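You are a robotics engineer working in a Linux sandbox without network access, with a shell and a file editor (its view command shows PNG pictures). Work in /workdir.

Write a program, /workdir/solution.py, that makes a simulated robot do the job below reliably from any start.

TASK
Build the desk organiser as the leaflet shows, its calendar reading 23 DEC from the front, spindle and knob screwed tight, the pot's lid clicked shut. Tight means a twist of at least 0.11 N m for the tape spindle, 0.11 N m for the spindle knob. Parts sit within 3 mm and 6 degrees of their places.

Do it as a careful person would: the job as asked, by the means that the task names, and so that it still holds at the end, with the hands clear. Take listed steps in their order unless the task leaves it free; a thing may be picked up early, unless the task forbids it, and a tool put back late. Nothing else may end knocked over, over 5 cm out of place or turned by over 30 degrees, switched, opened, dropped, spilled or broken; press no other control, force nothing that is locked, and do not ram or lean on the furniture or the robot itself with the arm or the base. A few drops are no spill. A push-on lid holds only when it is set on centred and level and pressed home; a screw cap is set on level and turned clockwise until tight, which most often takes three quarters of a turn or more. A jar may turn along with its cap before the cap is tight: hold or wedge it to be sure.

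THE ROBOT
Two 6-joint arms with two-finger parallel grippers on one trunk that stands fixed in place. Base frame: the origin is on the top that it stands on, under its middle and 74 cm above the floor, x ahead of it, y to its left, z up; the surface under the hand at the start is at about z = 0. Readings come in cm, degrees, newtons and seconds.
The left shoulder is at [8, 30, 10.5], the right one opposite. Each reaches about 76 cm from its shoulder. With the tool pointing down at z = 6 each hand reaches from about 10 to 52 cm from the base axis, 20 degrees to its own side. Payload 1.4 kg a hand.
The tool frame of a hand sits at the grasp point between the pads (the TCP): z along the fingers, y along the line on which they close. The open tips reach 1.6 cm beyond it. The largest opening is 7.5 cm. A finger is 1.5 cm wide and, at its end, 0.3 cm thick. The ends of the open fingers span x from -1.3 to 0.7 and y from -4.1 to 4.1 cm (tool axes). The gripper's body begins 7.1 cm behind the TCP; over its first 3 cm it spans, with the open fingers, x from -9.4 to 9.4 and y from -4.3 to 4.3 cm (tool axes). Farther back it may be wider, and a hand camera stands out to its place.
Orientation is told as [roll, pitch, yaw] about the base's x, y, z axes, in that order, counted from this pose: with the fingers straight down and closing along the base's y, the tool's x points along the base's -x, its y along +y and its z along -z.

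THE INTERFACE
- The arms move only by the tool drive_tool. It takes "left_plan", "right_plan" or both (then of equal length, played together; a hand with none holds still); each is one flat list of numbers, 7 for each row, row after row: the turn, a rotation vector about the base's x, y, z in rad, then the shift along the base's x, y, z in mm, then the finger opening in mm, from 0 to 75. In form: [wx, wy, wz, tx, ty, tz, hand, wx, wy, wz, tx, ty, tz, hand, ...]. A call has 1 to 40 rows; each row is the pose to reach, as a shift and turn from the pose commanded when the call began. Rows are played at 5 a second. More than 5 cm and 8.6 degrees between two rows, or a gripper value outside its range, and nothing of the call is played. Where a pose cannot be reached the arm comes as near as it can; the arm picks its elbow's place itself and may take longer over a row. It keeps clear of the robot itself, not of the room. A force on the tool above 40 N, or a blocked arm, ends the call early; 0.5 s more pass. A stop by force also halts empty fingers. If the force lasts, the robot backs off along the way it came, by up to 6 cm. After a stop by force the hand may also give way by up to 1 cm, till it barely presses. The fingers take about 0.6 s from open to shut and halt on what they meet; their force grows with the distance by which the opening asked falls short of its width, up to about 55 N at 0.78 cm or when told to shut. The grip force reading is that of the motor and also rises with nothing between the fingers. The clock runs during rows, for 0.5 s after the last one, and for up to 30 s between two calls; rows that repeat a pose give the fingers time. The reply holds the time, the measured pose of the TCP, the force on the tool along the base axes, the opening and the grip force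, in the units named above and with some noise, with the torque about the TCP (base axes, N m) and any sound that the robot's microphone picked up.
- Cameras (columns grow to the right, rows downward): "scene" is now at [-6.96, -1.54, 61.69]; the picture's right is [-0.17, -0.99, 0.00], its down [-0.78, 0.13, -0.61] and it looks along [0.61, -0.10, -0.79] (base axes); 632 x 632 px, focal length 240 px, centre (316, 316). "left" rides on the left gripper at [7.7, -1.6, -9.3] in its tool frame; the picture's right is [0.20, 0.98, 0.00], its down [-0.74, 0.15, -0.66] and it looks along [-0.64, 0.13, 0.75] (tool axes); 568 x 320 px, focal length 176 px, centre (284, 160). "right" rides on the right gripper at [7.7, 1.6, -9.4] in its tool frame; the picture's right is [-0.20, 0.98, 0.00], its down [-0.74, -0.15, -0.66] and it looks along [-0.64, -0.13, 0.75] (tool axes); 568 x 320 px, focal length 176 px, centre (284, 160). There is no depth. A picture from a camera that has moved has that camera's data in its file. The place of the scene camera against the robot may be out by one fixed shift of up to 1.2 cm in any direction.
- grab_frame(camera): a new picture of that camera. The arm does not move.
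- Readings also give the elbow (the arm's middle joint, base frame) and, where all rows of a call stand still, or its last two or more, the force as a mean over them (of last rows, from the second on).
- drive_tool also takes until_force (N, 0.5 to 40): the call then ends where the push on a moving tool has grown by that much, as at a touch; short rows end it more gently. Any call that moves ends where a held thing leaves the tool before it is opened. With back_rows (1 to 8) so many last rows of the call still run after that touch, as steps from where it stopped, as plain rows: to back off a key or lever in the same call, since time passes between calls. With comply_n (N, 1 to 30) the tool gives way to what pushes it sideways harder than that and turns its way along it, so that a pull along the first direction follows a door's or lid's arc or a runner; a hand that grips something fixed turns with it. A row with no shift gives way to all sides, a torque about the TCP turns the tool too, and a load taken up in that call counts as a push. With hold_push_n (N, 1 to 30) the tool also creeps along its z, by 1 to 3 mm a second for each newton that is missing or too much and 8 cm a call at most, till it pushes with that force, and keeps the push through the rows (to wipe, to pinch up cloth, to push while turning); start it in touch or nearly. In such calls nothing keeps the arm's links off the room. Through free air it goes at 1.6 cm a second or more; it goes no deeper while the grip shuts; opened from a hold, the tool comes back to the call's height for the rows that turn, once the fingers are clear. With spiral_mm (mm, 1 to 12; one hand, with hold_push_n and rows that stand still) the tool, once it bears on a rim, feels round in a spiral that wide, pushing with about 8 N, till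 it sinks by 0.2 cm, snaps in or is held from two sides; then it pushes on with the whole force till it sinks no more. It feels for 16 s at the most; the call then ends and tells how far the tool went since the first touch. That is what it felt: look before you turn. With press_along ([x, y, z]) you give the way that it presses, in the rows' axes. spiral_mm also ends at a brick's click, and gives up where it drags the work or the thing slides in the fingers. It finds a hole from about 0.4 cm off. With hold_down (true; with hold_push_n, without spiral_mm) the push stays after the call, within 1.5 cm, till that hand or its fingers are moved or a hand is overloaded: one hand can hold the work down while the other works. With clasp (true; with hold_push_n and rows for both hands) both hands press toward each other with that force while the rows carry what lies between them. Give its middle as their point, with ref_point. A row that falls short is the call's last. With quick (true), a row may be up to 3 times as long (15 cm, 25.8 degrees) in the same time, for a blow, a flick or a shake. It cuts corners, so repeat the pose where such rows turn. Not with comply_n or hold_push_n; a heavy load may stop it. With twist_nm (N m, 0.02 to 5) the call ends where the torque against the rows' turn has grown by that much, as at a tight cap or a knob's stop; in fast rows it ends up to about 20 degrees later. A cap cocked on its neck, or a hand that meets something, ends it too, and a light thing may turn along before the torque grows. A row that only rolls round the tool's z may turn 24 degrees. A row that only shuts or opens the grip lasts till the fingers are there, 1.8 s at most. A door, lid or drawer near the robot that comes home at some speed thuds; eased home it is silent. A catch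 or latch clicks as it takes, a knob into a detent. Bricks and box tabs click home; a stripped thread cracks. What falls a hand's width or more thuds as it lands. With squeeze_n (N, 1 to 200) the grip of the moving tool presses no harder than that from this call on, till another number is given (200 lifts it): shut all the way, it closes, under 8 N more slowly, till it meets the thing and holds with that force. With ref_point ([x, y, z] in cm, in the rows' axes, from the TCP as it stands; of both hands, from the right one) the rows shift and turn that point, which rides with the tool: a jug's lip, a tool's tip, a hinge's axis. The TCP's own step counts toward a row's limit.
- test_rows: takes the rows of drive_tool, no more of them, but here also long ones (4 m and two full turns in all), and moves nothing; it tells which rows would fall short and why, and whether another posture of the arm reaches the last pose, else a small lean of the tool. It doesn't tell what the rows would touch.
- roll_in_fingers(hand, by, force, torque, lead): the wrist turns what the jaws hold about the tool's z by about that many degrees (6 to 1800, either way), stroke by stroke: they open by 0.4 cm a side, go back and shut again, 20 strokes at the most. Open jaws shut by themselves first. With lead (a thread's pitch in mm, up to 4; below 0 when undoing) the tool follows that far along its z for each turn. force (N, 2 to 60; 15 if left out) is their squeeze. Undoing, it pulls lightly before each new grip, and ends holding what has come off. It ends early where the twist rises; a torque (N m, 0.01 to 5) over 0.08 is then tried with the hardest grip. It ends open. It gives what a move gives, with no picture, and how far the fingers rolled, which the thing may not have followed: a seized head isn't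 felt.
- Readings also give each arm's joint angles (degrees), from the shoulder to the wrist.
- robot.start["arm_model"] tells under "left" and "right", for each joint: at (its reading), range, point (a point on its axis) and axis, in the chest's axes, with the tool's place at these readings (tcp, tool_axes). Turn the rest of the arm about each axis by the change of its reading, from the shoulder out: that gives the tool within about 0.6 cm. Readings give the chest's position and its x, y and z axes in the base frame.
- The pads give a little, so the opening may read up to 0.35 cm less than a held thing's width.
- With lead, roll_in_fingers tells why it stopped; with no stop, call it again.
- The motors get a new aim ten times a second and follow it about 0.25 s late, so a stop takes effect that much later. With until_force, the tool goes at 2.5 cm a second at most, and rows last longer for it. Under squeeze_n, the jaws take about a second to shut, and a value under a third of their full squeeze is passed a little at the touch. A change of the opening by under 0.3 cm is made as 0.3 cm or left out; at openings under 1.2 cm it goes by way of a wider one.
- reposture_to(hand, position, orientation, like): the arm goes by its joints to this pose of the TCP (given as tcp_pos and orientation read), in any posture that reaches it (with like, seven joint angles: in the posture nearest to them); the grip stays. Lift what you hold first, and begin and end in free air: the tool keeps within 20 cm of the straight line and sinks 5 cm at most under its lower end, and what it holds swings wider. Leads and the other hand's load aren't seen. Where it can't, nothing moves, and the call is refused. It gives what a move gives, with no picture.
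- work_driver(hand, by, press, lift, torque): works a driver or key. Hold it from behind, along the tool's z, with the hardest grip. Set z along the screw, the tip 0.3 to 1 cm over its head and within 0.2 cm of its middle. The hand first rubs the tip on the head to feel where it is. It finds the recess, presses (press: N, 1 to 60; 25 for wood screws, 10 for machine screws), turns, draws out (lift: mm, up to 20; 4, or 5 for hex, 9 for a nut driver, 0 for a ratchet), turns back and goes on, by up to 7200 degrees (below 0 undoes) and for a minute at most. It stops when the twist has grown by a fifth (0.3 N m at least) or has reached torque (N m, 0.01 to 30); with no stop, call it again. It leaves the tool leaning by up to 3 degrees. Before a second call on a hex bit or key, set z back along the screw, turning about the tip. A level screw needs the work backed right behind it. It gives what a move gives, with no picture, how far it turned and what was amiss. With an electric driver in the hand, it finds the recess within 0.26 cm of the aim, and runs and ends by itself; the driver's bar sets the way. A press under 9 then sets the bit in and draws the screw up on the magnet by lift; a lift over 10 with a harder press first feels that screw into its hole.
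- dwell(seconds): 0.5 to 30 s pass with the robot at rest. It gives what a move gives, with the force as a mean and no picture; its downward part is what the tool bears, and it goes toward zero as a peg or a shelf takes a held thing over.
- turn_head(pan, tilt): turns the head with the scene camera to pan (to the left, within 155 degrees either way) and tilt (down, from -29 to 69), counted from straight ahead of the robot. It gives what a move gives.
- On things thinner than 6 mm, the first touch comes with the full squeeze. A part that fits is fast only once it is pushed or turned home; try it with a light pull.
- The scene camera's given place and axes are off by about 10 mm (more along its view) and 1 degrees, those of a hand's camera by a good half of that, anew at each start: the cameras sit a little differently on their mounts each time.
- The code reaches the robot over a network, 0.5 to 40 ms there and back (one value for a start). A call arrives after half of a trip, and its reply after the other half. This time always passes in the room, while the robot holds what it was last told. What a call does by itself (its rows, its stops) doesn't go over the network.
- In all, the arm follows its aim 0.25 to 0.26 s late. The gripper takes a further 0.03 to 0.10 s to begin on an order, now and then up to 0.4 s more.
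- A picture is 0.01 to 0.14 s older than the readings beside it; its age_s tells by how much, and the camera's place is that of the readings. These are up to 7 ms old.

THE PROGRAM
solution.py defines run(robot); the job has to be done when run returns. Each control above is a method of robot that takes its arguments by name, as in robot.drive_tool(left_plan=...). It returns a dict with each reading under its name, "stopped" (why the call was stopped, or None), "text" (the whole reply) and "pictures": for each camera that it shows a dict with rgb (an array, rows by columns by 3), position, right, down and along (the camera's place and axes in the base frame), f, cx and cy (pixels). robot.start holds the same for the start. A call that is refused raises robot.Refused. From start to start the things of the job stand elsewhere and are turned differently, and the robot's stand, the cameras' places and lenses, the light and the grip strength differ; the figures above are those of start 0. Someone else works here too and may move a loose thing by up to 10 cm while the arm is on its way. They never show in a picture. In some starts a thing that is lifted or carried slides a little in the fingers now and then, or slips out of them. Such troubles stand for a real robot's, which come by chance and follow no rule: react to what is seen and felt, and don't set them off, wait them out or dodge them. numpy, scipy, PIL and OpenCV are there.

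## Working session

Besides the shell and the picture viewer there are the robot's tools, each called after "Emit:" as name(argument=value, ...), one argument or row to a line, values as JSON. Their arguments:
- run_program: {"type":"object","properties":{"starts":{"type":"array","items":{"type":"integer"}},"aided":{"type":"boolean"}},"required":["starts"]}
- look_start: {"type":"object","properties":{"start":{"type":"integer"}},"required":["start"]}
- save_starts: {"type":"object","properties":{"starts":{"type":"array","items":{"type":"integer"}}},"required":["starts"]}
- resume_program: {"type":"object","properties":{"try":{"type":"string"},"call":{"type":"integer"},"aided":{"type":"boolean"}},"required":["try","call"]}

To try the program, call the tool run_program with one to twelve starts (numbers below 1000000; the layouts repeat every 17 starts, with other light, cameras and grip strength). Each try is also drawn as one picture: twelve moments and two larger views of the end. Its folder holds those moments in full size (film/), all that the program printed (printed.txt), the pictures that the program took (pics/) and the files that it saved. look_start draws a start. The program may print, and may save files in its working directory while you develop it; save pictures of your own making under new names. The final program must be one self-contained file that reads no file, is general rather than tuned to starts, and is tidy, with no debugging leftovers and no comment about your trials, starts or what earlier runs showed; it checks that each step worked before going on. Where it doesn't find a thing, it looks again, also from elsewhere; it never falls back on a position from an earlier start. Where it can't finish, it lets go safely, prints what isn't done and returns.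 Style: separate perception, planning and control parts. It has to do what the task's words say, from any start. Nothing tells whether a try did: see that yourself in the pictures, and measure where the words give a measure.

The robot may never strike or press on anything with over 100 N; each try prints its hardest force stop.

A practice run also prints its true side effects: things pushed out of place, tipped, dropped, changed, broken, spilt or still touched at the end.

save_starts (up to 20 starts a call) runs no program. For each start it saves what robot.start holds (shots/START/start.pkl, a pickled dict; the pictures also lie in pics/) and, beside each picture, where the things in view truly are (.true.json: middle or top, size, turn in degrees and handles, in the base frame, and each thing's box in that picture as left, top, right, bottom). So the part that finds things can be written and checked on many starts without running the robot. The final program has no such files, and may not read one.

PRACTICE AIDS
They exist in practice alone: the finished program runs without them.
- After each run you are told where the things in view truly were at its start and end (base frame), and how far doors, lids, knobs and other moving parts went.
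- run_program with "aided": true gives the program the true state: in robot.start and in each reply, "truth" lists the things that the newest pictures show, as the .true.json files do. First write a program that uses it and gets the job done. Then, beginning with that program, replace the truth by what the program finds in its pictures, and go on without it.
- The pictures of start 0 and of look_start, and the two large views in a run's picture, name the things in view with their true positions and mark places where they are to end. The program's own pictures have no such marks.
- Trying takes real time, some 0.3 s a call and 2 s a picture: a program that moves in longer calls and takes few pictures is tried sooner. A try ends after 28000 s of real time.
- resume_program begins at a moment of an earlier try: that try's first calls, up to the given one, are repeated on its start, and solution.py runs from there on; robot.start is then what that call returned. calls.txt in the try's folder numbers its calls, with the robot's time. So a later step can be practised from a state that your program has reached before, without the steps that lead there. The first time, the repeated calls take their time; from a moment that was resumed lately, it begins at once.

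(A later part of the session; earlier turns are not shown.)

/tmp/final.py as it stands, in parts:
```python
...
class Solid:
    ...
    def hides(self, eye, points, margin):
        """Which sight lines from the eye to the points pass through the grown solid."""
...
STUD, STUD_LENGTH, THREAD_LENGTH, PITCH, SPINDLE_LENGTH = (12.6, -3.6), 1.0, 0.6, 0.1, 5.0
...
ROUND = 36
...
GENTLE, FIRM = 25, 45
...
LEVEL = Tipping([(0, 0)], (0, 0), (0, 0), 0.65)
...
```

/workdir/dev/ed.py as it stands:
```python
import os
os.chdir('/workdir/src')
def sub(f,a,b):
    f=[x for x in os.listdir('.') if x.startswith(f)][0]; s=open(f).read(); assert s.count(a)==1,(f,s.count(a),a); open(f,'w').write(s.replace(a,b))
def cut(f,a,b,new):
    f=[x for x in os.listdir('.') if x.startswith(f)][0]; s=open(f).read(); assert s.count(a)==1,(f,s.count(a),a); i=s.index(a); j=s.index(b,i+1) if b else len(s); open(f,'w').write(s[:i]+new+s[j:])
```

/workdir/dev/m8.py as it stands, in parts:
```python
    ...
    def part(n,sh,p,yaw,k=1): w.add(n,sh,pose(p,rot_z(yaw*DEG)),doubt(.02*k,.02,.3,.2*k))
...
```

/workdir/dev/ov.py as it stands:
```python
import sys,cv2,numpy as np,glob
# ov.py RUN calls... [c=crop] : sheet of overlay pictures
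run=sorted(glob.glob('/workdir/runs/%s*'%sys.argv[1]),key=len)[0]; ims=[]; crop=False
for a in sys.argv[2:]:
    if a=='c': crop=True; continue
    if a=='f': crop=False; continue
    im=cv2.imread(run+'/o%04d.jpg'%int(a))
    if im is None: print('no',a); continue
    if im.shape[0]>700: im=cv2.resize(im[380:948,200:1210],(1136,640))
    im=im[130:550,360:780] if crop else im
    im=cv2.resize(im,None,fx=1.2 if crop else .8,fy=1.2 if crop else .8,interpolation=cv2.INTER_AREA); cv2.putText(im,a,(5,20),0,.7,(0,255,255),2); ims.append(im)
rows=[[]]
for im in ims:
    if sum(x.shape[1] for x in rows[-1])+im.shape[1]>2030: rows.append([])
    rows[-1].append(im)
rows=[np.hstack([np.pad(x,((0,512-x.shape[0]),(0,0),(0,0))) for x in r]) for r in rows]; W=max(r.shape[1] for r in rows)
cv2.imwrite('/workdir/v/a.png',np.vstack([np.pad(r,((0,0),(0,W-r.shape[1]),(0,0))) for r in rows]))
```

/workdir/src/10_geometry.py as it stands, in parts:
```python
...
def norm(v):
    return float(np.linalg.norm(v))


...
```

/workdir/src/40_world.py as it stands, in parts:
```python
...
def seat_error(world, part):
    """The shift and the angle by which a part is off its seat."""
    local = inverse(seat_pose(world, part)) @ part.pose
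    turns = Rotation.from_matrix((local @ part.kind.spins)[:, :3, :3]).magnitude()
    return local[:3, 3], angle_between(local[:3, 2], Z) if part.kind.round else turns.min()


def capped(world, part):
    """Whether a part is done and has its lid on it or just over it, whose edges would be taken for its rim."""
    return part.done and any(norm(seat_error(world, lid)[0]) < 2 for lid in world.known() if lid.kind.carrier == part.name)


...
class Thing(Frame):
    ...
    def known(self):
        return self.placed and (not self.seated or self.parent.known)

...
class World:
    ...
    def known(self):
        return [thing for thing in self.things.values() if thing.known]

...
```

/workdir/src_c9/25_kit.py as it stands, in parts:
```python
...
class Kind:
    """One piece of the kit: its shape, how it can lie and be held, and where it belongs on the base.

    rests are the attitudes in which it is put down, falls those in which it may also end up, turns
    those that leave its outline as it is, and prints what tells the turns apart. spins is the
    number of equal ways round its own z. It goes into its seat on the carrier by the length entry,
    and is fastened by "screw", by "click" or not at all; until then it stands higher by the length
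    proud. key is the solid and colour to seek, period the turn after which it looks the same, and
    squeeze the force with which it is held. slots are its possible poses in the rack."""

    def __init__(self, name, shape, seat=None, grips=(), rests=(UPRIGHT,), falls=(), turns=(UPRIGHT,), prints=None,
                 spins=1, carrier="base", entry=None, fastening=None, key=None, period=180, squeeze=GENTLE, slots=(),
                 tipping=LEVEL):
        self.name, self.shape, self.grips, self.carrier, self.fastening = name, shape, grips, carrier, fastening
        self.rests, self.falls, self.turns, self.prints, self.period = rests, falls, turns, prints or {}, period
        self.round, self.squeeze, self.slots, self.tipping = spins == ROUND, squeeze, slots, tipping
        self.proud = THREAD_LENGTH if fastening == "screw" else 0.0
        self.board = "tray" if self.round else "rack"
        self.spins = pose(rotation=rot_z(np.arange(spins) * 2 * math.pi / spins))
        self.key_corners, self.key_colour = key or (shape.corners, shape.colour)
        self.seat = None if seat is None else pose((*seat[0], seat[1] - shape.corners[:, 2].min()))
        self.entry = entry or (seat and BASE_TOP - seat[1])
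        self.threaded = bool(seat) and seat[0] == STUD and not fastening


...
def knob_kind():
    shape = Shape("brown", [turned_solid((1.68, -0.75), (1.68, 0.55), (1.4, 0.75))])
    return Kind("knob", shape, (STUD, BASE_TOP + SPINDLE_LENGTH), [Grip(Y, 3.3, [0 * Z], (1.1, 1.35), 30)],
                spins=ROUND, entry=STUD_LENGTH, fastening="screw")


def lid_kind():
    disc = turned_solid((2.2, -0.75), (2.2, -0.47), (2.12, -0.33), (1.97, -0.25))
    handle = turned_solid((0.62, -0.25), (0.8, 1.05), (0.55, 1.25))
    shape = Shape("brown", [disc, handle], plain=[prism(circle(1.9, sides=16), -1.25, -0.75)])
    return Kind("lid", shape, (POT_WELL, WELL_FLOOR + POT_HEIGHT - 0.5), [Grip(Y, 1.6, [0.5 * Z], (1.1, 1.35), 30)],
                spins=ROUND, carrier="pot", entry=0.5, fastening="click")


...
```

Emit:
run_program(
  starts=[145,146,147,148,149,150,151,152,153,155,156,160],
)

```text
start 145: the program ran to its end; ended at 1389 s after 613 calls; force stops 0; side effects: none; picture: runs/031_start145/film.png
truly, at the start (base frame, cm): organiser base middle [29.3, -16.4, 1.5], turned -94.0 degrees; letter divider middle [34.3, 32.0, 2.9], turned -90.0 degrees; letter divider middle [23.1, 32.0, 3.7], turned -90.0 degrees; letter divider middle [39.9, 32.0, 4.4], turned -90.0 degrees; letter divider middle [28.7, 32.0, 5.2], turned -90.0 degrees; pencil cup middle [38.1, -65.5, 4.5], turned 124.0 degrees; pencil cup middle [29.9, -66.0, 3.8], turned 9.0 degrees; pencil cup middle [23.3, -38.4, 3.8], turned 42.0 degrees; date cube middle [42.3, 16.1, 3.4], turned -9.0 degrees; date cube middle [31.0, 19.0, 3.4], turned 0.0 degrees; month bar middle [23.5, 19.0, 3.1], turned -90.0 degrees; clip pot middle [31.5, -39.2, 2.4], turned 90.0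 degrees; tape roll middle [40.1, -52.6, 1.6], turned 170.0 degrees; tape roll middle [21.3, -64.8, 0.8], turned 155.0 degrees; tape roll middle [20.2, -49.7, 1.6], turned -116.0 degrees; clip pot lid middle [31.5, -45.4, 2.1], turned 90.0 degrees
truly, at the end (base frame, cm): organiser base middle [29.1, -16.7, 1.5], turned -95.0 degrees; letter divider middle [25.3, -5.8, 3.3], turned 85.0 degrees; letter divider middle [28.5, -6.0, 4.1], turned 85.0 degrees; letter divider middle [31.6, -6.3, 4.8], turned 85.0 degrees; letter divider middle [34.8, -6.7, 5.6], turned 85.0 degrees; pencil cup middle [33.0, -15.6, 5.9], turned -164.0 degrees; pencil cup middle [32.5, -21.7, 5.2], turned -97.0 degrees; pencil cup middle [31.9, -27.9, 4.4], turned 7.0 degrees; date cube middle [27.6, -13.8, 3.3], turned -95.0 degrees; date cube middle [27.2, -17.8, 3.3], turned -95.0 degrees; month bar middle [23.7, -15.4, 2.2], turned -95.0 degrees; clip pot middle [25.0, -22.9, 3.0], turned 105.0 degrees; tape roll middle [24.3, -28.9, 2.8], turned -166.0 degrees; tape roll middle [24.4, -28.9, 4.3], turned -51.0 degrees; tape roll middle [24.4, -28.9, 5.8], turned 9.0 degrees; clip pot lid middle [25.0, -22.9, 5.3], turned -176.0 degrees
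calls 613 t 1388 rubs 19; 282 teal divider did not go in; 557 teal cup has slid in fingers; The organiser is built.

start 146: the program ran to its end; ended at 1099 s after 456 calls; force stops 0; side effects: none; picture: runs/031_start146/film.png
truly, at the start (base frame, cm): organiser base middle [28.5, -18.0, 1.5], turned -90.0 degrees; letter divider middle [32.8, 32.0, 2.9], turned -91.0 degrees; letter divider middle [21.6, 32.2, 3.7], turned -91.0 degrees; letter divider middle [38.4, 31.9, 4.4], turned -91.0 degrees; letter divider middle [27.2, 32.1, 5.2], turned -91.0 degrees; pencil cup middle [39.6, -46.8, 5.3], turned -74.0 degrees; pencil cup middle [45.6, -57.8, 4.1], turned 78.0 degrees; pencil cup middle [44.1, -39.0, 3.6], turned 146.0 degrees; date cube middle [39.6, -9.2, 1.8], turned -112.0 degrees; date cube middle [29.2, 19.1, 3.4], turned -1.0 degrees; month bar middle [21.7, 19.2, 3.1], turned -91.0 degrees; clip pot middle [31.5, -39.2, 2.4], turned 90.0 degrees; tape roll middle [45.0, -65.6, 0.8], turned -147.0 degrees; tape roll middle [23.7, -40.5, 1.6], turned 90.0 degrees; tape roll middle [24.7, -57.8, 1.6], turned 17.0 degrees; clip pot lid middle [31.5, -45.4, 2.1], turned 90.0 degrees
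truly, at the end (base frame, cm): organiser base middle [27.9, -18.5, 1.5], turned -92.0 degrees; letter divider middle [23.6, -7.8, 3.3], turned 88.0 degrees; letter divider middle [26.8, -7.9, 4.1], turned 88.0 degrees; letter divider middle [30.0, -8.0, 4.8], turned 88.0 degrees; letter divider middle [33.2, -8.2, 5.6], turned 87.0 degrees; pencil cup middle [31.8, -17.2, 5.9], turned 143.0 degrees; pencil cup middle [31.5, -23.4, 5.2], turned 153.0 degrees; pencil cup middle [31.2, -29.6, 4.4], turned -116.0 degrees; date cube middle [26.3, -15.5, 3.3], turned -92.0 degrees; date cube middle [26.0, -19.6, 3.3], turned -92.0 degrees; month bar middle [22.5, -17.5, 2.2], turned -92.0 degrees; clip pot middle [24.0, -24.9, 3.0], turned 86.0 degrees; tape roll middle [23.7, -30.9, 2.8], turned -89.0 degrees; tape roll middle [23.7, -31.0, 4.3], turned 77.0 degrees; tape roll middle [23.7, -30.8, 5.8], turned 94.0 degrees; clip pot lid middle [24.0, -24.9, 5.3], turned -143.0 degrees
calls 456 t 1099 rubs 3; The organiser is built.

start 147: the program ran to its end; ended at 1088 s after 468 calls; force stops 0; side effects: none; picture: runs/031_start147/film.png
truly, at the start (base frame, cm): organiser base middle [29.3, -17.6, 1.5], turned -95.0 degrees; letter divider middle [34.3, 32.9, 2.9], turned -90.0 degrees; letter divider middle [23.1, 32.8, 3.7], turned -90.0 degrees; letter divider middle [39.9, 32.9, 4.4], turned -90.0 degrees; letter divider middle [28.7, 32.9, 5.2], turned -90.0 degrees; pencil cup middle [31.9, -65.6, 4.5], turned -12.0 degrees; pencil cup middle [40.7, -66.1, 3.8], turned 72.0 degrees; pencil cup middle [39.3, -40.5, 3.8], turned 90.0 degrees; date cube middle [16.9, 15.5, 1.8], turned 8.0 degrees; date cube middle [31.1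, 19.9, 3.4], turned 0.0 degrees; month bar middle [23.6, 19.8, 3.1], turned -90.0 degrees; clip pot middle [31.5, -39.2, 2.4], turned 90.0 degrees; tape roll middle [24.1, -61.9, 1.3], turned 136.0 degrees; tape roll middle [38.7, -47.3, 1.6], turned -64.0 degrees; tape roll middle [23.7, -48.5, 1.6], turned 90.0 degrees; clip pot lid middle [31.5, -45.4, 2.1], turned 90.0 degrees
truly, at the end (base frame, cm): organiser base middle [28.7, -18.7, 1.5], turned -100.0 degrees; letter divider middle [25.9, -7.5, 3.3], turned 80.0 degrees; letter divider middle [29.0, -8.1, 4.1], turned 80.0 degrees; letter divider middle [32.2, -8.7, 4.8], turned 80.0 degrees; letter divider middle [35.3, -9.3, 5.6], turned 80.0 degrees; pencil cup middle [32.8, -17.9, 5.9], turned 59.0 degrees; pencil cup middle [31.7, -24.1, 5.2], turned -178.0 degrees; pencil cup middle [30.6, -30.1, 4.4], turned 111.0 degrees; date cube middle [27.5, -15.7, 3.3], turned -100.0 degrees; date cube middle [26.8, -19.6, 3.3], turned -100.0 degrees; month bar middle [23.5, -16.9, 2.2], turned -100.0 degrees; clip pot middle [24.0, -24.6, 3.0], turned -78.0 degrees; tape roll middle [22.9, -30.5, 2.8], turned -124.0 degrees; tape roll middle [22.9, -30.4, 4.3], turned 58.0 degrees; tape roll middle [23.0, -30.4, 5.8], turned 161.0 degrees; clip pot lid middle [24.0, -24.6, 5.3], turned -179.0 degrees
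calls 468 t 1087 rubs 2; The organiser is built.

start 148: the program ran to its end; ended at 1090 s after 462 calls; force stops 0; side effects: none; picture: runs/031_start148/film.png
truly, at the start (base frame, cm): organiser base middle [29.2, -16.5, 1.5], turned -90.0 degrees; letter divider middle [34.7, 31.7, 2.9], turned -95.0 degrees; letter divider middle [23.6, 32.7, 3.7], turned -95.0 degrees; letter divider middle [40.3, 31.1, 4.4], turned -95.0 degrees; letter divider middle [29.2, 32.2, 5.2], turned -95.0 degrees; pencil cup middle [39.3, -48.5, 5.3], turned 90.0 degrees; pencil cup middle [42.9, -65.8, 3.8], turned 152.0 degrees; pencil cup middle [45.2, -40.7, 3.4], turned 117.0 degrees; date cube middle [15.4, 6.5, 1.8], turned -177.0 degrees; date cube middle [30.3, 19.0, 3.4], turned -5.0 degrees; month bar middle [22.8, 19.7, 3.1], turned -95.0 degrees; clip pot middle [31.5, -39.2, 2.4], turned 90.0 degrees; tape roll middle [21.0, -62.2, 1.3], turned -76.0 degrees; tape roll middle [23.0, -38.0, 1.6], turned 67.0 degrees; tape roll middle [23.7, -48.5, 1.6], turned 90.0 degrees; clip pot lid middle [31.5, -45.4, 2.1], turned 90.0 degrees
truly, at the end (base frame, cm): organiser base middle [28.7, -17.1, 1.5], turned -92.0 degrees; letter divider middle [24.2, -6.4, 3.3], turned 89.0 degrees; letter divider middle [27.4, -6.5, 4.1], turned 88.0 degrees; letter divider middle [30.6, -6.7, 4.8], turned 88.0 degrees; letter divider middle [33.8, -6.7, 5.6], turned 88.0 degrees; pencil cup middle [32.6, -15.8, 5.9], turned -54.0 degrees; pencil cup middle [32.3, -21.8, 5.2], turned -138.0 degrees; pencil cup middle [32.1, -28.1, 4.4], turned -159.0 degrees; date cube middle [27.0, -14.2, 3.3], turned -92.0 degrees; date cube middle [26.9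, -18.2, 3.3], turned -92.0 degrees; month bar middle [23.3, -16.2, 2.2], turned -92.0 degrees; clip pot middle [24.9, -23.5, 3.0], turned -97.0 degrees; tape roll middle [24.7, -29.6, 2.8], turned 13.0 degrees; tape roll middle [24.8, -29.5, 4.3], turned 66.0 degrees; tape roll middle [24.8, -29.5, 5.8], turned 152.0 degrees; clip pot lid middle [24.9, -23.5, 5.3], turned -133.0 degrees
calls 462 t 1089 rubs 3; The organiser is built.

start 149: the program ran to its end; ended at 1151 s after 479 calls; force stops 0; side effects: none; picture: runs/031_start149/film.png
truly, at the start (base frame, cm): organiser base middle [29.1, -17.6, 1.5], turned -89.0 degrees; letter divider middle [32.7, 32.2, 2.9], turned -89.0 degrees; letter divider middle [21.5, 32.1, 3.7], turned -89.0 degrees; letter divider middle [38.3, 32.2, 4.4], turned -89.0 degrees; letter divider middle [27.1, 32.1, 5.2], turned -89.0 degrees; pencil cup middle [39.3, -48.5, 5.3], turned 90.0 degrees; pencil cup middle [44.0, -64.7, 3.8], turned 62.0 degrees; pencil cup middle [35.1, -65.7, 3.0], turned 148.0 degrees; date cube middle [46.7, 33.7, 1.8], turned 35.0 degrees; date cube middle [29.5, 19.2, 3.4], turned 1.0 degrees; month bar middle [22.0, 19.1, 3.1], turned -89.0 degrees; clip pot middle [31.5, -39.2, 2.4], turned 90.0 degrees; tape roll middle [26.4, -66.5, 0.8], turned 11.0 degrees; tape roll middle [23.7, -40.5, 1.6], turned 90.0 degrees; tape roll middle [37.8, -41.8, 1.6], turned 74.0 degrees; clip pot lid middle [31.5, -45.4, 2.1], turned 90.0 degrees
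truly, at the end (base frame, cm): organiser base middle [29.0, -17.9, 1.5], turned -89.0 degrees; letter divider middle [24.1, -7.4, 3.3], turned 91.0 degrees; letter divider middle [27.3, -7.3, 4.1], turned 91.0 degrees; letter divider middle [30.5, -7.4, 4.8], turned 91.0 degrees; letter divider middle [33.7, -7.4, 5.6], turned 91.0 degrees; pencil cup middle [32.8, -16.3, 5.9], turned -51.0 degrees; pencil cup middle [32.8, -22.5, 5.2], turned 132.0 degrees; pencil cup middle [32.9, -28.7, 4.4], turned -138.0 degrees; date cube middle [27.2, -15.1, 3.3], turned -89.0 degrees; date cube middle [27.3, -19.0, 3.3], turned -89.0 degrees; month bar middle [23.6, -17.1, 2.2], turned -89.0 degrees; clip pot middle [25.4, -24.5, 3.0], turned -91.0 degrees; tape roll middle [25.5, -30.5, 2.8], turned 107.0 degrees; tape roll middle [25.5, -30.5, 4.3], turned 50.0 degrees; tape roll middle [25.5, -30.6, 5.8], turned -6.0 degrees; clip pot lid middle [25.4, -24.5, 5.3], turned -161.0 degrees
calls 479 t 1150 rubs 5; The organiser is built.

start 150: the program ran to its end; ended at 1080 s after 458 calls; force stops 0; side effects: none; picture: runs/031_start150/film.png
truly, at the start (base frame, cm): organiser base middle [30.5, -17.4, 1.5], turned -90.0 degrees; letter divider middle [34.3, 32.0, 2.9], turned -90.0 degrees; letter divider middle [23.1, 32.0, 3.7], turned -90.0 degrees; letter divider middle [39.9, 32.0, 4.4], turned -90.0 degrees; letter divider middle [28.7, 32.0, 5.2], turned -90.0 degrees; pencil cup middle [39.3, -48.5, 5.3], turned 90.0 degrees; pencil cup middle [40.3, -63.1, 4.2], turned 158.0 degrees; pencil cup middle [42.4, -36.8, 3.8], turned -95.0 degrees; date cube middle [16.0, 15.1, 1.8], turned 35.0 degrees; date cube middle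 [31.0, 19.0, 3.4], turned 0.0 degrees; month bar middle [23.5, 19.0, 3.1], turned -90.0 degrees; clip pot middle [31.5, -39.2, 2.4], turned 90.0 degrees; tape roll middle [22.6, -66.3, 0.8], turned -32.0 degrees; tape roll middle [24.3, -38.8, 1.6], turned -53.0 degrees; tape roll middle [20.7, -50.1, 1.6], turned 61.0 degrees; clip pot lid middle [31.5, -45.4, 2.1], turned 90.0 degrees
truly, at the end (base frame, cm): organiser base middle [30.3, -17.8, 1.5], turned -91.0 degrees; letter divider middle [25.7, -7.3, 3.3], turned 89.0 degrees; letter divider middle [28.9, -7.3, 4.1], turned 89.0 degrees; letter divider middle [32.1, -7.4, 4.8], turned 89.0 degrees; letter divider middle [35.3, -7.5, 5.6], turned 88.0 degrees; pencil cup middle [34.1, -16.4, 5.9], turned -52.0 degrees; pencil cup middle [34.0, -22.6, 5.2], turned -63.0 degrees; pencil cup middle [33.8, -28.7, 4.4], turned 83.0 degrees; date cube middle [28.6, -15.0, 3.3], turned -91.0 degrees; date cube middle [28.4, -18.9, 3.3], turned -91.0 degrees; month bar middle [24.8, -16.9, 2.2], turned -91.0 degrees; clip pot middle [26.5, -24.4, 3.0], turned 89.0 degrees; tape roll middle [26.3, -30.3, 2.8], turned -43.0 degrees; tape roll middle [26.4, -30.3, 4.3], turned -44.0 degrees; tape roll middle [26.4, -30.3, 5.8], turned -169.0 degrees; clip pot lid middle [26.5, -24.4, 5.3], turned -131.0 degrees
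calls 458 t 1079 rubs 1; The organiser is built.

start 151: the program ran to its end; ended at 2001 s after 749 calls; force stops 0; side effects: none; picture: runs/031_start151/film.png
truly, at the start (base frame, cm): organiser base middle [28.6, -15.9, 1.5], turned -90.0 degrees; letter divider middle [34.3, 31.9, 2.9], turned -92.0 degrees; letter divider middle [23.1, 32.3, 3.7], turned -92.0 degrees; letter divider middle [39.9, 31.7, 4.4], turned -92.0 degrees; letter divider middle [28.7, 32.1, 5.2], turned -92.0 degrees; pencil cup middle [42.8, -43.6, 5.3], turned -114.0 degrees; pencil cup middle [42.4, -65.9, 3.8], turned -9.0 degrees; pencil cup middle [23.5, -64.3, 3.0], turned -92.0 degrees; date cube middle [38.3, 21.7, 3.4], turned -2.0 degrees; date cube middle [30.6, 19.0, 3.4], turned -2.0 degrees; month bar middle [23.1, 19.3, 3.1], turned -92.0 degrees; clip pot middle [31.2, -38.3, 2.4], turned 94.0 degrees; tape roll middle [23.3, -54.4, 1.6], turned -154.0 degrees; tape roll middle [21.2, -37.9, 1.6], turned 68.0 degrees; tape roll middle [20.3, -46.2, 1.6], turned -158.0 degrees; clip pot lid middle [31.6, -44.5, 2.1], turned 94.0 degrees
truly, at the end (base frame, cm): organiser base middle [28.5, -16.4, 1.5], turned -90.0 degrees; letter divider middle [23.7, -5.8, 3.3], turned 90.0 degrees; letter divider middle [27.0, -5.9, 4.1], turned 90.0 degrees; letter divider middle [30.1, -5.9, 4.8], turned 90.0 degrees; letter divider middle [33.3, -5.9, 5.6], turned 90.0 degrees; pencil cup middle [32.3, -14.9, 5.9], turned -65.0 degrees; pencil cup middle [32.3, -21.0, 5.2], turned -126.0 degrees; pencil cup middle [32.2, -27.3, 4.4], turned 177.0 degrees; date cube middle [26.7, -13.6, 3.3], turned -90.0 degrees; date cube middle [26.7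, -17.6, 3.3], turned -90.0 degrees; month bar middle [23.0, -15.6, 2.2], turned -90.0 degrees; clip pot middle [24.8, -23.0, 3.0], turned -94.0 degrees; tape roll middle [24.8, -28.9, 2.8], turned -55.0 degrees; tape roll middle [24.8, -28.9, 4.3], turned 128.0 degrees; tape roll middle [24.8, -28.9, 5.8], turned -128.0 degrees; clip pot lid middle [24.8, -23.0, 5.3], turned -174.0 degrees
calls 749 t 2000 rubs 1; 269 yellow divider has slid in fingers; 447 orange cup has slid in fingers; 539 spindle was not found; 595 spindle was not found; 652 spindle was not found; 715 spindle was not found; DEVSTOP

start 152: the program ran to its end; ended at 1048 s after 447 calls; force stops 0; side effects: none; picture: runs/031_start152/film.png
truly, at the start (base frame, cm): organiser base middle [30.8, -15.4, 1.5], turned -94.0 degrees; letter divider middle [34.3, 32.0, 2.9], turned -90.0 degrees; letter divider middle [23.1, 32.0, 3.7], turned -90.0 degrees; letter divider middle [39.9, 32.0, 4.4], turned -90.0 degrees; letter divider middle [28.7, 32.0, 5.2], turned -90.0 degrees; pencil cup middle [40.7, -57.7, 5.3], turned -130.0 degrees; pencil cup middle [29.8, -66.0, 3.8], turned 105.0 degrees; pencil cup middle [45.4, -48.1, 3.4], turned 32.0 degrees; date cube middle [37.7, 24.1, 3.4], turned 6.0 degrees; date cube middle [31.0, 19.0, 3.4], turned 0.0 degrees; month bar middle [23.5, 19.0, 3.1], turned -90.0 degrees; clip pot middle [30.8, -38.7, 2.4], turned 92.0 degrees; tape roll middle [23.7, -56.3, 1.6], turned 92.0 degrees; tape roll middle [23.0, -40.4, 1.6], turned 92.0 degrees; tape roll middle [20.3, -47.3, 1.6], turned -122.0 degrees; clip pot lid middle [31.0, -44.9, 2.1], turned 92.0 degrees
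truly, at the end (base frame, cm): organiser base middle [30.4, -16.1, 1.5], turned -95.0 degrees; letter divider middle [26.5, -5.2, 3.3], turned 85.0 degrees; letter divider middle [29.7, -5.5, 4.1], turned 85.0 degrees; letter divider middle [32.8, -5.8, 4.8], turned 85.0 degrees; letter divider middle [36.0, -6.1, 5.6], turned 85.0 degrees; pencil cup middle [34.3, -14.9, 5.9], turned 84.0 degrees; pencil cup middle [33.8, -21.2, 5.2], turned -171.0 degrees; pencil cup middle [33.2, -27.4, 4.4], turned 115.0 degrees; date cube middle [28.9, -13.2, 3.3], turned -95.0 degrees; date cube middle [28.4, -17.2, 3.3], turned -95.0 degrees; month bar middle [25.0, -14.9, 2.2], turned -95.0 degrees; clip pot middle [26.2, -22.5, 3.0], turned 86.0 degrees; tape roll middle [25.7, -28.4, 2.8], turned -143.0 degrees; tape roll middle [25.8, -28.4, 4.3], turned 98.0 degrees; tape roll middle [25.8, -28.4, 5.8], turned -8.0 degrees; clip pot lid middle [26.2, -22.5, 5.3], turned -163.0 degrees
calls 447 t 1047 rubs 2; The organiser is built.

start 153: the program ran to its end; ended at 1098 s after 462 calls; force stops 0; side effects: none; picture: runs/031_start153/film.png
truly, at the start (base frame, cm): organiser base middle [28.4, -18.3, 1.5], turned -89.0 degrees; letter divider middle [34.8, 32.1, 2.9], turned -94.0 degrees; letter divider middle [23.7, 33.0, 3.7], turned -94.0 degrees; letter divider middle [40.4, 31.7, 4.4], turned -94.0 degrees; letter divider middle [29.2, 32.5, 5.2], turned -94.0 degrees; pencil cup middle [39.3, -48.5, 5.3], turned 90.0 degrees; pencil cup middle [42.1, -60.5, 4.6], turned 132.0 degrees; pencil cup middle [39.3, -40.5, 3.8], turned 90.0 degrees; date cube middle [40.3, -12.2, 1.8], turned -155.0 degrees; date cube middle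 [30.5, 19.4, 3.4], turned -4.0 degrees; month bar middle [23.1, 20.0, 3.1], turned -94.0 degrees; clip pot middle [31.5, -39.2, 2.4], turned 90.0 degrees; tape roll middle [20.5, -54.0, 1.6], turned -178.0 degrees; tape roll middle [21.1, -43.1, 1.6], turned 99.0 degrees; tape roll middle [29.9, -65.0, 0.8], turned -1.0 degrees; clip pot lid middle [31.5, -45.4, 2.1], turned 90.0 degrees
truly, at the end (base frame, cm): organiser base middle [27.9, -18.8, 1.5], turned -91.0 degrees; letter divider middle [23.4, -8.3, 3.3], turned 89.0 degrees; letter divider middle [26.5, -8.2, 4.1], turned 89.0 degrees; letter divider middle [29.8, -8.3, 4.8], turned 88.0 degrees; letter divider middle [33.0, -8.4, 5.6], turned 89.0 degrees; pencil cup middle [31.8, -17.4, 5.9], turned 149.0 degrees; pencil cup middle [31.6, -23.6, 5.2], turned -30.0 degrees; pencil cup middle [31.4, -29.7, 4.4], turned -69.0 degrees; date cube middle [26.2, -16.0, 3.3], turned -91.0 degrees; date cube middle [26.1, -20.0, 3.3], turned -91.0 degrees; month bar middle [22.5, -17.8, 2.2], turned -91.0 degrees; clip pot middle [24.1, -25.3, 3.0], turned -70.0 degrees; tape roll middle [24.0, -31.3, 2.8], turned 151.0 degrees; tape roll middle [24.1, -31.4, 4.3], turned 137.0 degrees; tape roll middle [24.1, -31.3, 5.8], turned 169.0 degrees; clip pot lid middle [24.1, -25.3, 5.3], turned -133.0 degrees
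calls 462 t 1098 rubs 0; 280 something has moved; The organiser is built.

start 155: the program ran to its end; ended at 1094 s after 470 calls; force stops 0; side effects: none; picture: runs/031_start155/film.png
truly, at the start (base frame, cm): organiser base middle [29.1, -16.0, 1.5], turned -92.0 degrees; letter divider middle [34.3, 31.9, 2.9], turned -94.0 degrees; letter divider middle [23.1, 32.7, 3.7], turned -94.0 degrees; letter divider middle [39.9, 31.5, 4.4], turned -94.0 degrees; letter divider middle [28.7, 32.3, 5.2], turned -94.0 degrees; pencil cup middle [42.6, -48.9, 5.3], turned -136.0 degrees; pencil cup middle [25.1, -55.4, 4.6], turned -170.0 degrees; pencil cup middle [42.3, -37.3, 3.8], turned 160.0 degrees; date cube middle [48.6, 34.5, 1.8], turned 27.0 degrees; date cube middle [30.0, 19.2, 3.4], turned -4.0 degrees; month bar middle [22.5, 19.8, 3.1], turned -94.0 degrees; clip pot middle [31.5, -39.2, 2.4], turned 90.0 degrees; tape roll middle [22.3, -66.0, 0.8], turned -159.0 degrees; tape roll middle [23.7, -40.5, 1.6], turned 90.0 degrees; tape roll middle [23.7, -48.5, 1.6], turned 90.0 degrees; clip pot lid middle [31.5, -45.4, 2.1], turned 90.0 degrees
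truly, at the end (base frame, cm): organiser base middle [29.1, -16.2, 1.5], turned -91.0 degrees; letter divider middle [24.6, -5.6, 3.3], turned 89.0 degrees; letter divider middle [27.8, -5.6, 4.1], turned 88.0 degrees; letter divider middle [31.0, -5.7, 4.8], turned 89.0 degrees; letter divider middle [34.2, -5.8, 5.6], turned 88.0 degrees; pencil cup middle [33.0, -14.7, 5.9], turned 63.0 degrees; pencil cup middle [32.8, -21.0, 5.2], turned -138.0 degrees; pencil cup middle [32.6, -27.2, 4.4], turned -8.0 degrees; date cube middle [27.4, -13.4, 3.3], turned -91.0 degrees; date cube middle [27.3, -17.4, 3.3], turned -91.0 degrees; month bar middle [23.7, -15.3, 2.2], turned -92.0 degrees; clip pot middle [25.4, -22.7, 3.0], turned -131.0 degrees; tape roll middle [25.2, -28.7, 2.8], turned 0.0 degrees; tape roll middle [25.1, -28.7, 4.3], turned 89.0 degrees; tape roll middle [25.2, -28.7, 5.8], turned 19.0 degrees; clip pot lid middle [25.4, -22.7, 5.3], turned -164.0 degrees
calls 470 t 1093 rubs 1; The organiser is built.

start 156: the program ran to its end; ended at 1211 s after 516 calls; force stops 0; side effects: none; picture: runs/031_start156/film.png
truly, at the start (base frame, cm): organiser base middle [30.3, -16.2, 1.5], turned -93.0 degrees; letter divider middle [34.3, 32.0, 2.9], turned -90.0 degrees; letter divider middle [23.1, 32.0, 3.7], turned -90.0 degrees; letter divider middle [39.9, 32.0, 4.4], turned -90.0 degrees; letter divider middle [28.7, 32.0, 5.2], turned -90.0 degrees; pencil cup middle [48.3, -54.4, 2.4], turned -91.0 degrees; pencil cup middle [27.2, -66.8, 3.8], turned -57.0 degrees; pencil cup middle [38.5, -40.8, 3.8], turned 87.0 degrees; date cube middle [46.6, 20.1, 1.8], turned 124.0 degrees; date cube middle [31.0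, 19.0, 3.4], turned 0.0 degrees; month bar middle [23.5, 19.0, 3.1], turned -90.0 degrees; clip pot middle [30.8, -39.1, 2.4], turned 87.0 degrees; tape roll middle [22.0, -55.9, 1.6], turned 87.0 degrees; tape roll middle [21.0, -39.5, 1.6], turned -94.0 degrees; tape roll middle [42.2, -58.3, 1.3], turned -104.0 degrees; clip pot lid middle [30.4, -45.3, 2.1], turned 87.0 degrees
truly, at the end (base frame, cm): organiser base middle [29.7, -17.2, 1.5], turned -96.0 degrees; letter divider middle [26.1, -6.3, 3.3], turned -96.0 degrees; letter divider middle [29.3, -6.6, 4.1], turned 84.0 degrees; letter divider middle [32.5, -6.9, 4.8], turned 84.0 degrees; letter divider middle [35.6, -7.3, 5.6], turned 84.0 degrees; pencil cup middle [33.7, -16.2, 5.9], turned 179.0 degrees; pencil cup middle [33.0, -22.3, 5.2], turned -164.0 degrees; pencil cup middle [32.3, -28.5, 4.4], turned -74.0 degrees; date cube middle [28.3, -14.2, 3.3], turned -96.0 degrees; date cube middle [27.9, -18.3, 3.3], turned -96.0 degrees; month bar middle [24.4, -15.9, 2.2], turned -96.0 degrees; clip pot middle [25.5, -23.4, 3.0], turned -79.0 degrees; tape roll middle [24.9, -29.3, 2.8], turned -150.0 degrees; tape roll middle [24.9, -29.4, 4.3], turned -19.0 degrees; tape roll middle [24.9, -29.4, 5.8], turned 161.0 degrees; clip pot lid middle [25.5, -23.4, 5.3], turned 161.0 degrees
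calls 516 t 1210 rubs 1; 226 orange divider has slid in fingers; 330 teal cube has slid in fingers; 356 something has moved; The organiser is built.

start 160: the program ran to its end; ended at 1271 s after 571 calls; force stops 0; side effects: none; picture: runs/031_start160/film.png
truly, at the start (base frame, cm): organiser base middle [26.2, -15.9, 1.5], turned -96.0 degrees; letter divider middle [29.3, 32.0, 2.9], turned -90.0 degrees; letter divider middle [18.1, 32.0, 3.7], turned -90.0 degrees; letter divider middle [34.9, 32.0, 4.4], turned -90.0 degrees; letter divider middle [23.7, 32.0, 5.2], turned -90.0 degrees; pencil cup middle [32.4, -48.0, 5.3], turned 90.0 degrees; pencil cup middle [32.5, -40.0, 3.8], turned 90.0 degrees; date cube middle [42.6, 25.0, 1.8], turned 57.0 degrees; date cube middle [26.0, 19.0, 3.4], turned 0.0 degrees; month bar middle [18.5, 19.0, 3.1], turned -90.0 degrees; clip pot middle [24.7, -38.7, 2.4], turned 90.0 degrees; tape roll middle [19.1, -65.7, 0.8], turned -166.0 degrees; tape roll middle [29.1, -65.8, 0.8], turned 123.0 degrees; tape roll middle [16.0, -46.6, 1.6], turned -177.0 degrees; clip pot lid middle [24.6, -44.9, 2.1], turned 90.0 degrees; tape spindle middle [24.6, -51.1, 3.8], turned 90.0 degrees
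truly, at the end (base frame, cm): organiser base middle [25.3, -16.7, 1.5], turned -98.0 degrees; letter divider middle [22.1, -5.6, 3.3], turned 82.0 degrees; letter divider middle [25.2, -6.1, 4.1], turned -98.0 degrees; letter divider middle [28.4, -6.5, 4.8], turned -98.0 degrees; letter divider middle [31.6, -6.9, 5.6], turned 82.0 degrees; pencil cup middle [29.3, -15.7, 5.9], turned -39.0 degrees; pencil cup middle [28.5, -21.9, 5.2], turned -27.0 degrees; pencil cup middle [27.6, -28.1, 4.4], turned 67.0 degrees; date cube middle [24.0, -13.6, 3.3], turned -98.0 degrees; date cube middle [23.4, -17.6, 3.3], turned -98.0 degrees; month bar middle [20.1, -15.1, 2.2], turned -98.0 degrees; clip pot middle [20.9, -22.6, 3.0], turned 91.0 degrees; tape roll middle [20.0, -28.6, 2.8], turned -74.0 degrees; tape roll middle [20.0, -28.6, 4.3], turned -95.0 degrees; tape roll middle [20.1, -28.6, 5.8], turned -154.0 degrees; clip pot lid middle [20.9, -22.6, 5.3], turned -131.0 degrees
calls 571 t 1271 rubs 4; 552 yellow cup has slid in fingers; The organiser is built.
```

```bash
cd /workdir; L=runs/031_start151/log.txt; grep -n "MOVE" $L | tail -4 | cut -c1-150; grep -n "spindle" $L | sed -n 1,14p | cut -c1-400; awk '/MOVE call 46/{f=1} f{print; n++} n>45{exit}' $L | cut -c1-200 | tail -32
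```

```text
507:MOVE call 420 cpu 53 teal cup right [ 41.5 -43.4   7.1] lean0 yaw-120 -> [ 30.9 -14.6   7.7] lean0 yaw-70 seat
532:MOVE call 438 cpu 55 orange cup right [ 41.2 -65.7   4.8] lean15 yaw70 -> [ 30.8 -20.9   6.1] lean15 yaw-90 seat
547:MOVE call 447 cpu 56 orange cup right [ 30.9 -21.7   9.8] lean22 yaw-90 -> [ 31.  -21.    9.2] lean18 yaw-50 seat
563:MOVE call 458 cpu 57 yellow cup right [ 22.1 -64.2   3.3] lean0 yaw30 -> [ 30.8 -27.    4.7] lean0 yaw-60 seat
1:  look 3 left base:missing, tray:missing, rack:missing, leaflet:missing, spindle:missing, pink roll:missing, green roll:missing, blue roll:missing, knob:missing, teal divider:missing, orange divider:missing, yellow divider:missing, white divider:missing, teal cube:missing:illegible, orange cube:missing:illegible, month bar:missing:illegible, pot:missing:illegible, lid:missing, teal cup:missing:i
2:  look 6 right base:missing, tray:missing, rack:missing, leaflet:missing, spindle:missing, pink roll:missing, green roll:missing, blue roll:missing, knob:missing, teal divider:missing, orange divider:missing, yellow divider:missing, white divider:missing, teal cube:missing:illegible, orange cube:missing:illegible, month bar:missing:illegible, pot:missing:illegible, lid:missing, teal cup:missing:
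3:  look 7 scene base:missing, tray:missing, rack:missing, leaflet:missing, spindle:missing, pink roll:missing, green roll:missing, blue roll:missing, knob:missing, teal divider:missing, orange divider:missing, yellow divider:missing, white divider:missing, teal cube:missing:illegible, orange cube:missing:illegible, month bar:missing:illegible, pot:missing:illegible, lid:missing, teal cup:missing:
4:  look 7 scene spindle?, pink roll:missing, green roll?, blue roll?, knob?, teal divider?, orange divider?, yellow divider?, white divider?, teal cube?:illegible, orange cube?:illegible, month bar?:illegible, pot?:illegible, lid?, teal cup?:illegible, orange cup?:illegible, yellow cup?:illegible
6:  look 9 left spindle?, pink roll:missing, green roll?, blue roll?, knob?, yellow divider?, pot?:illegible, lid?, teal cup?:illegible, orange cup?:illegible, yellow cup?:illegible
7:  look 9 left spindle?, pink roll?, green roll?, blue roll?, knob?, yellow divider?, pot?:illegible, lid?, teal cup?:illegible, orange cup?:illegible, yellow cup?:illegible
9:  look 12 right spindle?, pink roll?, green roll?, blue roll?, knob?, yellow divider?, pot?:illegible, lid?, teal cup?:illegible, orange cup?:illegible, yellow cup?:illegible
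11:  look 14 right spindle?, green roll?, blue roll?, knob?, yellow divider?, pot?, lid?, teal cup:illegible, orange cup?:illegible, yellow cup?:illegible
41:MOVE call 42 cpu 11 spindle right [ 31.3 -50.7   4.6] lean0 yaw-130 -> [ 24.2 -28.4   5.8] lean0 yaw10 seat
43:  pick spindle seen True [-0.03  0.02  0.01] [-0.05 -0.04  0.  ]
588:  view spindle [ 23.68 -28.03   4.26] right
589:  look 477 right spindle?
590:  view spindle [ 23.67 -28.03   4.26] right
591:  look 479 right spindle?
```

```bash
cd /workdir; L=runs/031_start145/log.txt; awk '/MOVE call.*teal divider/{f=1} f{print; n++} /MOVE call.*orange divider/{exit}' $L | grep -v "settle\|look " | cut -c1-170 | head -80
```

```text
MOVE call 209 cpu 31 teal divider left [29.2 31.6  8.2] lean23 yaw89 -> [34.8 -7.1  8.5] lean22 yaw-96 seat
  pick teal divider seen True [ 0.21 -0.05  0.  ] [ 0.04 -0.    0.12]
  gripped 0.51 0.6
  grasped None
  merits [0.   0.43]
  scene True True [-0.06 -0.    0.   -0.05  1.42  0.03] [-0.04  0.1   3.85]
  held True True [-0.11  0.01 -0.06 -0.14  2.39  0.3 ] [0.03 0.26 3.74]
  lead [-1.  0.  0.]
  scene True True [-0.12  0.01 -0.04 -0.21  2.7   0.32] [0.19 0.05 1.96]
  held True True [-0.13  0.01 -0.1  -0.19  3.27  0.3 ] [0.32 0.29 1.9 ]
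  LAG 222 [-0.21 -0.07 -0.42] [-0.26  0.31  0.46] margin 10.0
  probe 0.89 [ 0.15 -0.05  1.38]
  rubbed [0.14 0.11 1.35]
  rubbed [0.1  0.06 1.35]
  scene True True [-0.14  0.01 -0.1  -0.23  3.31  0.29] [0.16 0.16 1.86]
  held True True [-0.15  0.01 -0.13 -0.24  3.78  0.27] [0.32 0.24 1.81]
  down False [0.32 0.24 1.32]
  lead [-1.  0.  0.]
  scene True True [-0.15  0.01 -0.1  -0.34  3.66  0.27] [ 0.23 -0.    2.21]
  held True True [-0.12  0.01 -0.2  -0.22  3.48  0.31] [0.36 0.22 2.06]
  probe 0.89 [0.1  0.03 1.22]
  rubbed [0.26 0.03 1.21]
  rubbed [0.24 0.08 1.25]
  scene True True [-0.12  0.01 -0.19 -0.27  3.52  0.28] [0.29 0.2  1.79]
  held True True [-0.14  0.01 -0.19 -0.23  3.76  0.29] [0.46 0.28 1.75]
  down False [0.46 0.28 1.25]
  lead [-1.  0.  0.]
  LAG 250 [ 0.06  0.11 -0.49] [-0.44  0.03  0.08] margin 9.2
  scene True True [-0.16  0.01 -0.15 -0.31  3.85  0.27] [0.27 0.12 2.1 ]
  held True True [-0.11  0.01 -0.21 -0.21  3.53  0.31] [0.38 0.29 2.02]
  probe 0.89 [ 0.1  -0.03  1.26]
  rubbed [0.04 0.03 1.24]
  rubbed [0.11 0.01 1.22]
  scene True True [-0.11  0.01 -0.2  -0.25  3.51  0.3 ] [0.16 0.13 1.75]
  held True True [-0.11  0.01 -0.21 -0.22  3.41  0.34] [0.28 0.19 1.73]
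  down False [0.28 0.19 1.26]
  lead [-1.  0.  0.]
  scene True True [-0.16  0.01 -0.16 -0.32  3.63  0.36] [0.24 0.01 2.31]
  held True True [-0.12  0.01 -0.22 -0.22  3.31  0.35] [0.37 0.22 2.25]
  LAG 270 [-0.31  0.08 -0.38] [-0.52 -0.12  0.07] margin 9.9
  probe 0.89 [0.21 0.03 1.26]
  rubbed [0.14 0.15 1.25]
  rubbed [0.23 0.25 1.24]
  scene True True [-0.12  0.01 -0.21 -0.25  3.31  0.32] [0.29 0.37 1.81]
  held True True [-0.11  0.01 -0.22 -0.18  3.35  0.3 ] [0.42 0.46 1.75]
  down False [0.42 0.46 1.25]
  SETBACK the teal divider did not go in
MOVE call 282 cpu 36 teal divider left [34.7 -7.  12.3] lean25 yaw-96 -> [34.7 -7.3  8.7] lean19 yaw-96 seat
  merits [0.   0.43]
  scene True True [-0.16  0.01 -0.12 -0.29  3.55  0.33] [0.04 0.07 4.05]
  held True True [-0.13  0.01 -0.2  -0.25  3.5   0.28] [0.18 0.28 3.96]
  lead [-1.  0.  0.]
  scene True True [-0.15  0.01 -0.19 -0.32  3.6   0.26] [ 0.22 -0.05  2.08]
  held True True [-0.13  0.01 -0.21 -0.26  3.46  0.25] [0.39 0.14 2.02]
  probe 0.89 [0.18 0.12 1.24]
  rubbed [0.19 0.11 1.21]
  rubbed [0.33 0.12 1.2 ]
  scene True True [-0.13  0.01 -0.2  -0.3   3.44  0.23] [0.31 0.28 1.75]
  held True True [-0.11  0.01 -0.2  -0.23  3.38  0.28] [0.44 0.37 1.74]
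  down False [0.44 0.37 1.26]
  lead [-1.  0.  0.]
  scene True True [-0.14  0.01 -0.17 -0.33  3.44  0.28] [0.22 0.2  2.22]
  held True True [-0.12  0.01 -0.22 -0.23  3.31  0.28] [0.37 0.4  2.12]
  probe 0.89 [ 0.21 -0.09  0.56]
  slid [-0.22 -0.12  0.87]
  probe 0.3 [-0.06 -0.19  0.06]
  scene True True [-0.13  0.01 -0.22 -0.23  3.39  0.29] [-0.03 -0.12  0.12]
  held True True [-0.15  0.01 -0.23 -0.25  3.59  0.25] [0.12 0.05 0.08]
  down True [0.12 0.05 0.04]
  LAG 313 [0.27 0.14 0.37] [ 0.4   0.47 -0.17] margin 1.6
  released True [0. 0. 0.] 0.13
MOVE call 315 cpu 39 orange divider left [40.2 31.2  6.7] lean15 yaw89 -> [31.5 -7.   7. ] lean15 yaw-96 seat
```

```bash
cd /workdir; L=runs/031_start151/log.txt; sed -n 578,604p $L | cut -c1-200; python3 dev/ov.py 031_start151 c 475 477 479 481
```

```text
  settle [-0.1   0.11 -0.08] [-0.26  0.23  0.19]
  settle [0.03 0.01 0.07] [-0.2  -0.11 -0.21]
  probe 0.47 [ 0.09 -0.02  0.1 ]
  slid [ 0.2  -0.01 -0.01]
  probe 0.3 [ 0.08  0.02 -0.05]
  look 473 right 
  held True True [ 0.03 -0.01  0.02 -0.19 -0.21 -0.  ] [ 0.13  0.03 -0.01]
  down True [ 0.13  0.03 -0.02]
  look 475 right 
  released True [0.03 0.02 0.02] 0.28
  view spindle [ 23.68 -28.03   4.26] right
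  look 477 right spindle?
  view spindle [ 23.67 -28.03   4.26] right
  look 479 right spindle?
  view spindle [ 23.67 -28.03   4.26] right
  look 481 right spindle?
  look 483 scene spindle:missing
  look 483 scene spindle:missing
  view spindle [ 32.  -21.    2.5] right
  look 485 right spindle:missing
  look 485 right spindle:missing
  view spindle [ 14.  -39.    2.5] right
  look 487 right spindle:missing
  look 487 right spindle:missing
  view spindle [ 11.  -30.    2.5] None
  look 489 scene spindle:missing
  look 489 scene spindle:missing
```

View /workdir/v/a.png

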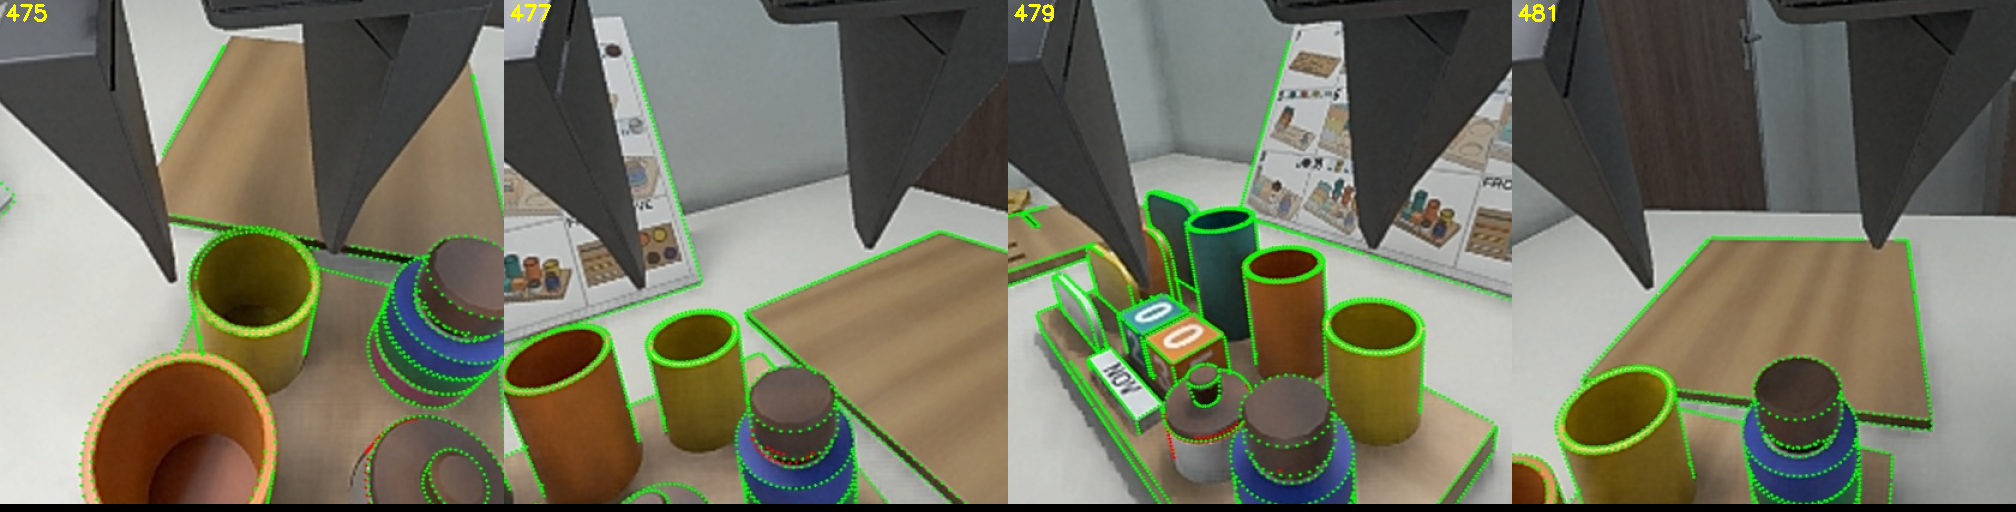

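```bash
cd /workdir/dev; export OMP_NUM_THREADS=1; cat > e203.py <<'E'
from ed import *
sub('40', """def capped(world, part):
    \"\"\"Whether a part is done and has its lid on it or just over it, whose edges would be taken for its rim.\"\"\"
    return part.done and any(norm(seat_error(world, lid)[0]) < 2 for lid in world.known() if lid.kind.carrier == part.name)
""", """def capped(world, part):
    \"\"\"Whether a part is done and has another on it or just over it, whose edges would be taken for its own.\"\"\"
    return part.done and any(norm(seat_error(world, cap)[0]) < 2 for cap in world.known() if cap.kind.caps == part.name)
""")
sub('25', """                 spins=1, carrier="base", entry=None, fastening=None, key=None, period=180, squeeze=GENTLE, slots=(),
                 tipping=LEVEL):
        self.name, self.shape, self.grips, self.carrier, self.fastening = name, shape, grips, carrier, fastening
""", """                 spins=1, carrier="base", caps=None, entry=None, fastening=None, key=None, period=180, squeeze=GENTLE,
                 slots=(), tipping=LEVEL):
        self.name, self.shape, self.grips = name, shape, grips
        self.carrier, self.caps, self.fastening = carrier, caps, fastening
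""")
sub('25', """    and is fastened by "screw", by "click" or not at all; until then it stands higher by the length
    proud. key is the solid and colour to seek, period the turn after which it looks the same, and
    squeeze the force with which it is held. slots are its possible poses in the rack.\"\"\"""", """    and is fastened by "screw", by "click" or not at all; until then it stands higher by the length
    proud. caps names the part whose top it then hides. key is the solid and colour to seek, period
    the turn after which it looks the same, and squeeze the force with which it is held. slots are
    its possible poses in the rack.\"\"\"""")
sub('25', """                spins=ROUND, entry=STUD_LENGTH, fastening="screw")""", """                spins=ROUND, caps="spindle", entry=STUD_LENGTH, fastening="screw")""")
sub('25', """carrier="pot", entry=0.5""", """carrier="pot", caps="pot", entry=0.5""")
E
python3 e203.py; cd ..; cat dev/undone.py; python3 dev/undone.py 023 028 030 031 | cut -c1-200 | head -30; python3 dev/ov.py 031_start145 c 220 221 228 229 308 309
```

```text
import glob,re,sys,os
for d in sorted(sum((glob.glob('/workdir/runs/%s*'%p) for p in sys.argv[1:]),[])):
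    if not os.path.exists(d+'/log.txt'): continue
    cur=None; done=set(); out=[]; last=''
    for l in open(d+'/log.txt'):
        m=re.match(r'MOVE call (\d+) cpu \d+ (.*?) (left|right) .* (seat|spot)$',l)
        if m:
            if m[2] in done: out.append('MOVE '+m[2]+'@'+m[1]); done.discard(m[2])
            cur=m[2] if m[4]=='seat' else None
        m=re.match(r'  look (\d+)',l)
        if m: last=m[1]
        if 'SETBACK' in l: cur=None
        if (l.startswith('  released') or l.startswith('  screwed')) and cur:
            done.add(cur)
            if ' False ' in l: out.append('unseen '+cur+'@'+last)
        m=re.match(r'  view (.*?) \[',l)
        if m and m[1] in done and not any(m[1] in o for o in out): out.append('view '+m[1]+'@'+last)
    if out: print(d[14:],out)
023_start37 ['unseen teal cube@375', 'MOVE teal cube@384']
023_start98 ['unseen pink roll@114', 'unseen orange cup@490']
023_start99 ['unseen teal divider@267', 'MOVE teal divider@323']
028_start120 ['view pot@482', 'MOVE pot@494', 'unseen pot@512', 'view lid@512']
028_start123 ['view pot@440', 'MOVE pot@448', 'unseen pot@481', 'view lid@544']
030_start137 ['view teal divider@541']
031_start149 ['view month bar@451']
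031_start151 ['view spindle@475']
no 228
no 229
no 308
no 309[ WARN:0@0.019] global loadsave.cpp:275 findDecoder imread_('/workdir/runs/031_start145/o0228.jpg'): can't open/read file: check file path/integrity
[ WARN:0@0.019] global loadsave.cpp:275 findDecoder imread_('/workdir/runs/031_start145/o0229.jpg'): can't open/read file: check file path/integrity
[ WARN:0@0.019] global loadsave.cpp:275 findDecoder imread_('/workdir/runs/031_start145/o0308.jpg'): can't open/read file: check file path/integrity
[ WARN:0@0.019] global loadsave.cpp:275 findDecoder imread_('/workdir/runs/031_start145/o0309.jpg'): can't open/read file: check file path/integrity
```

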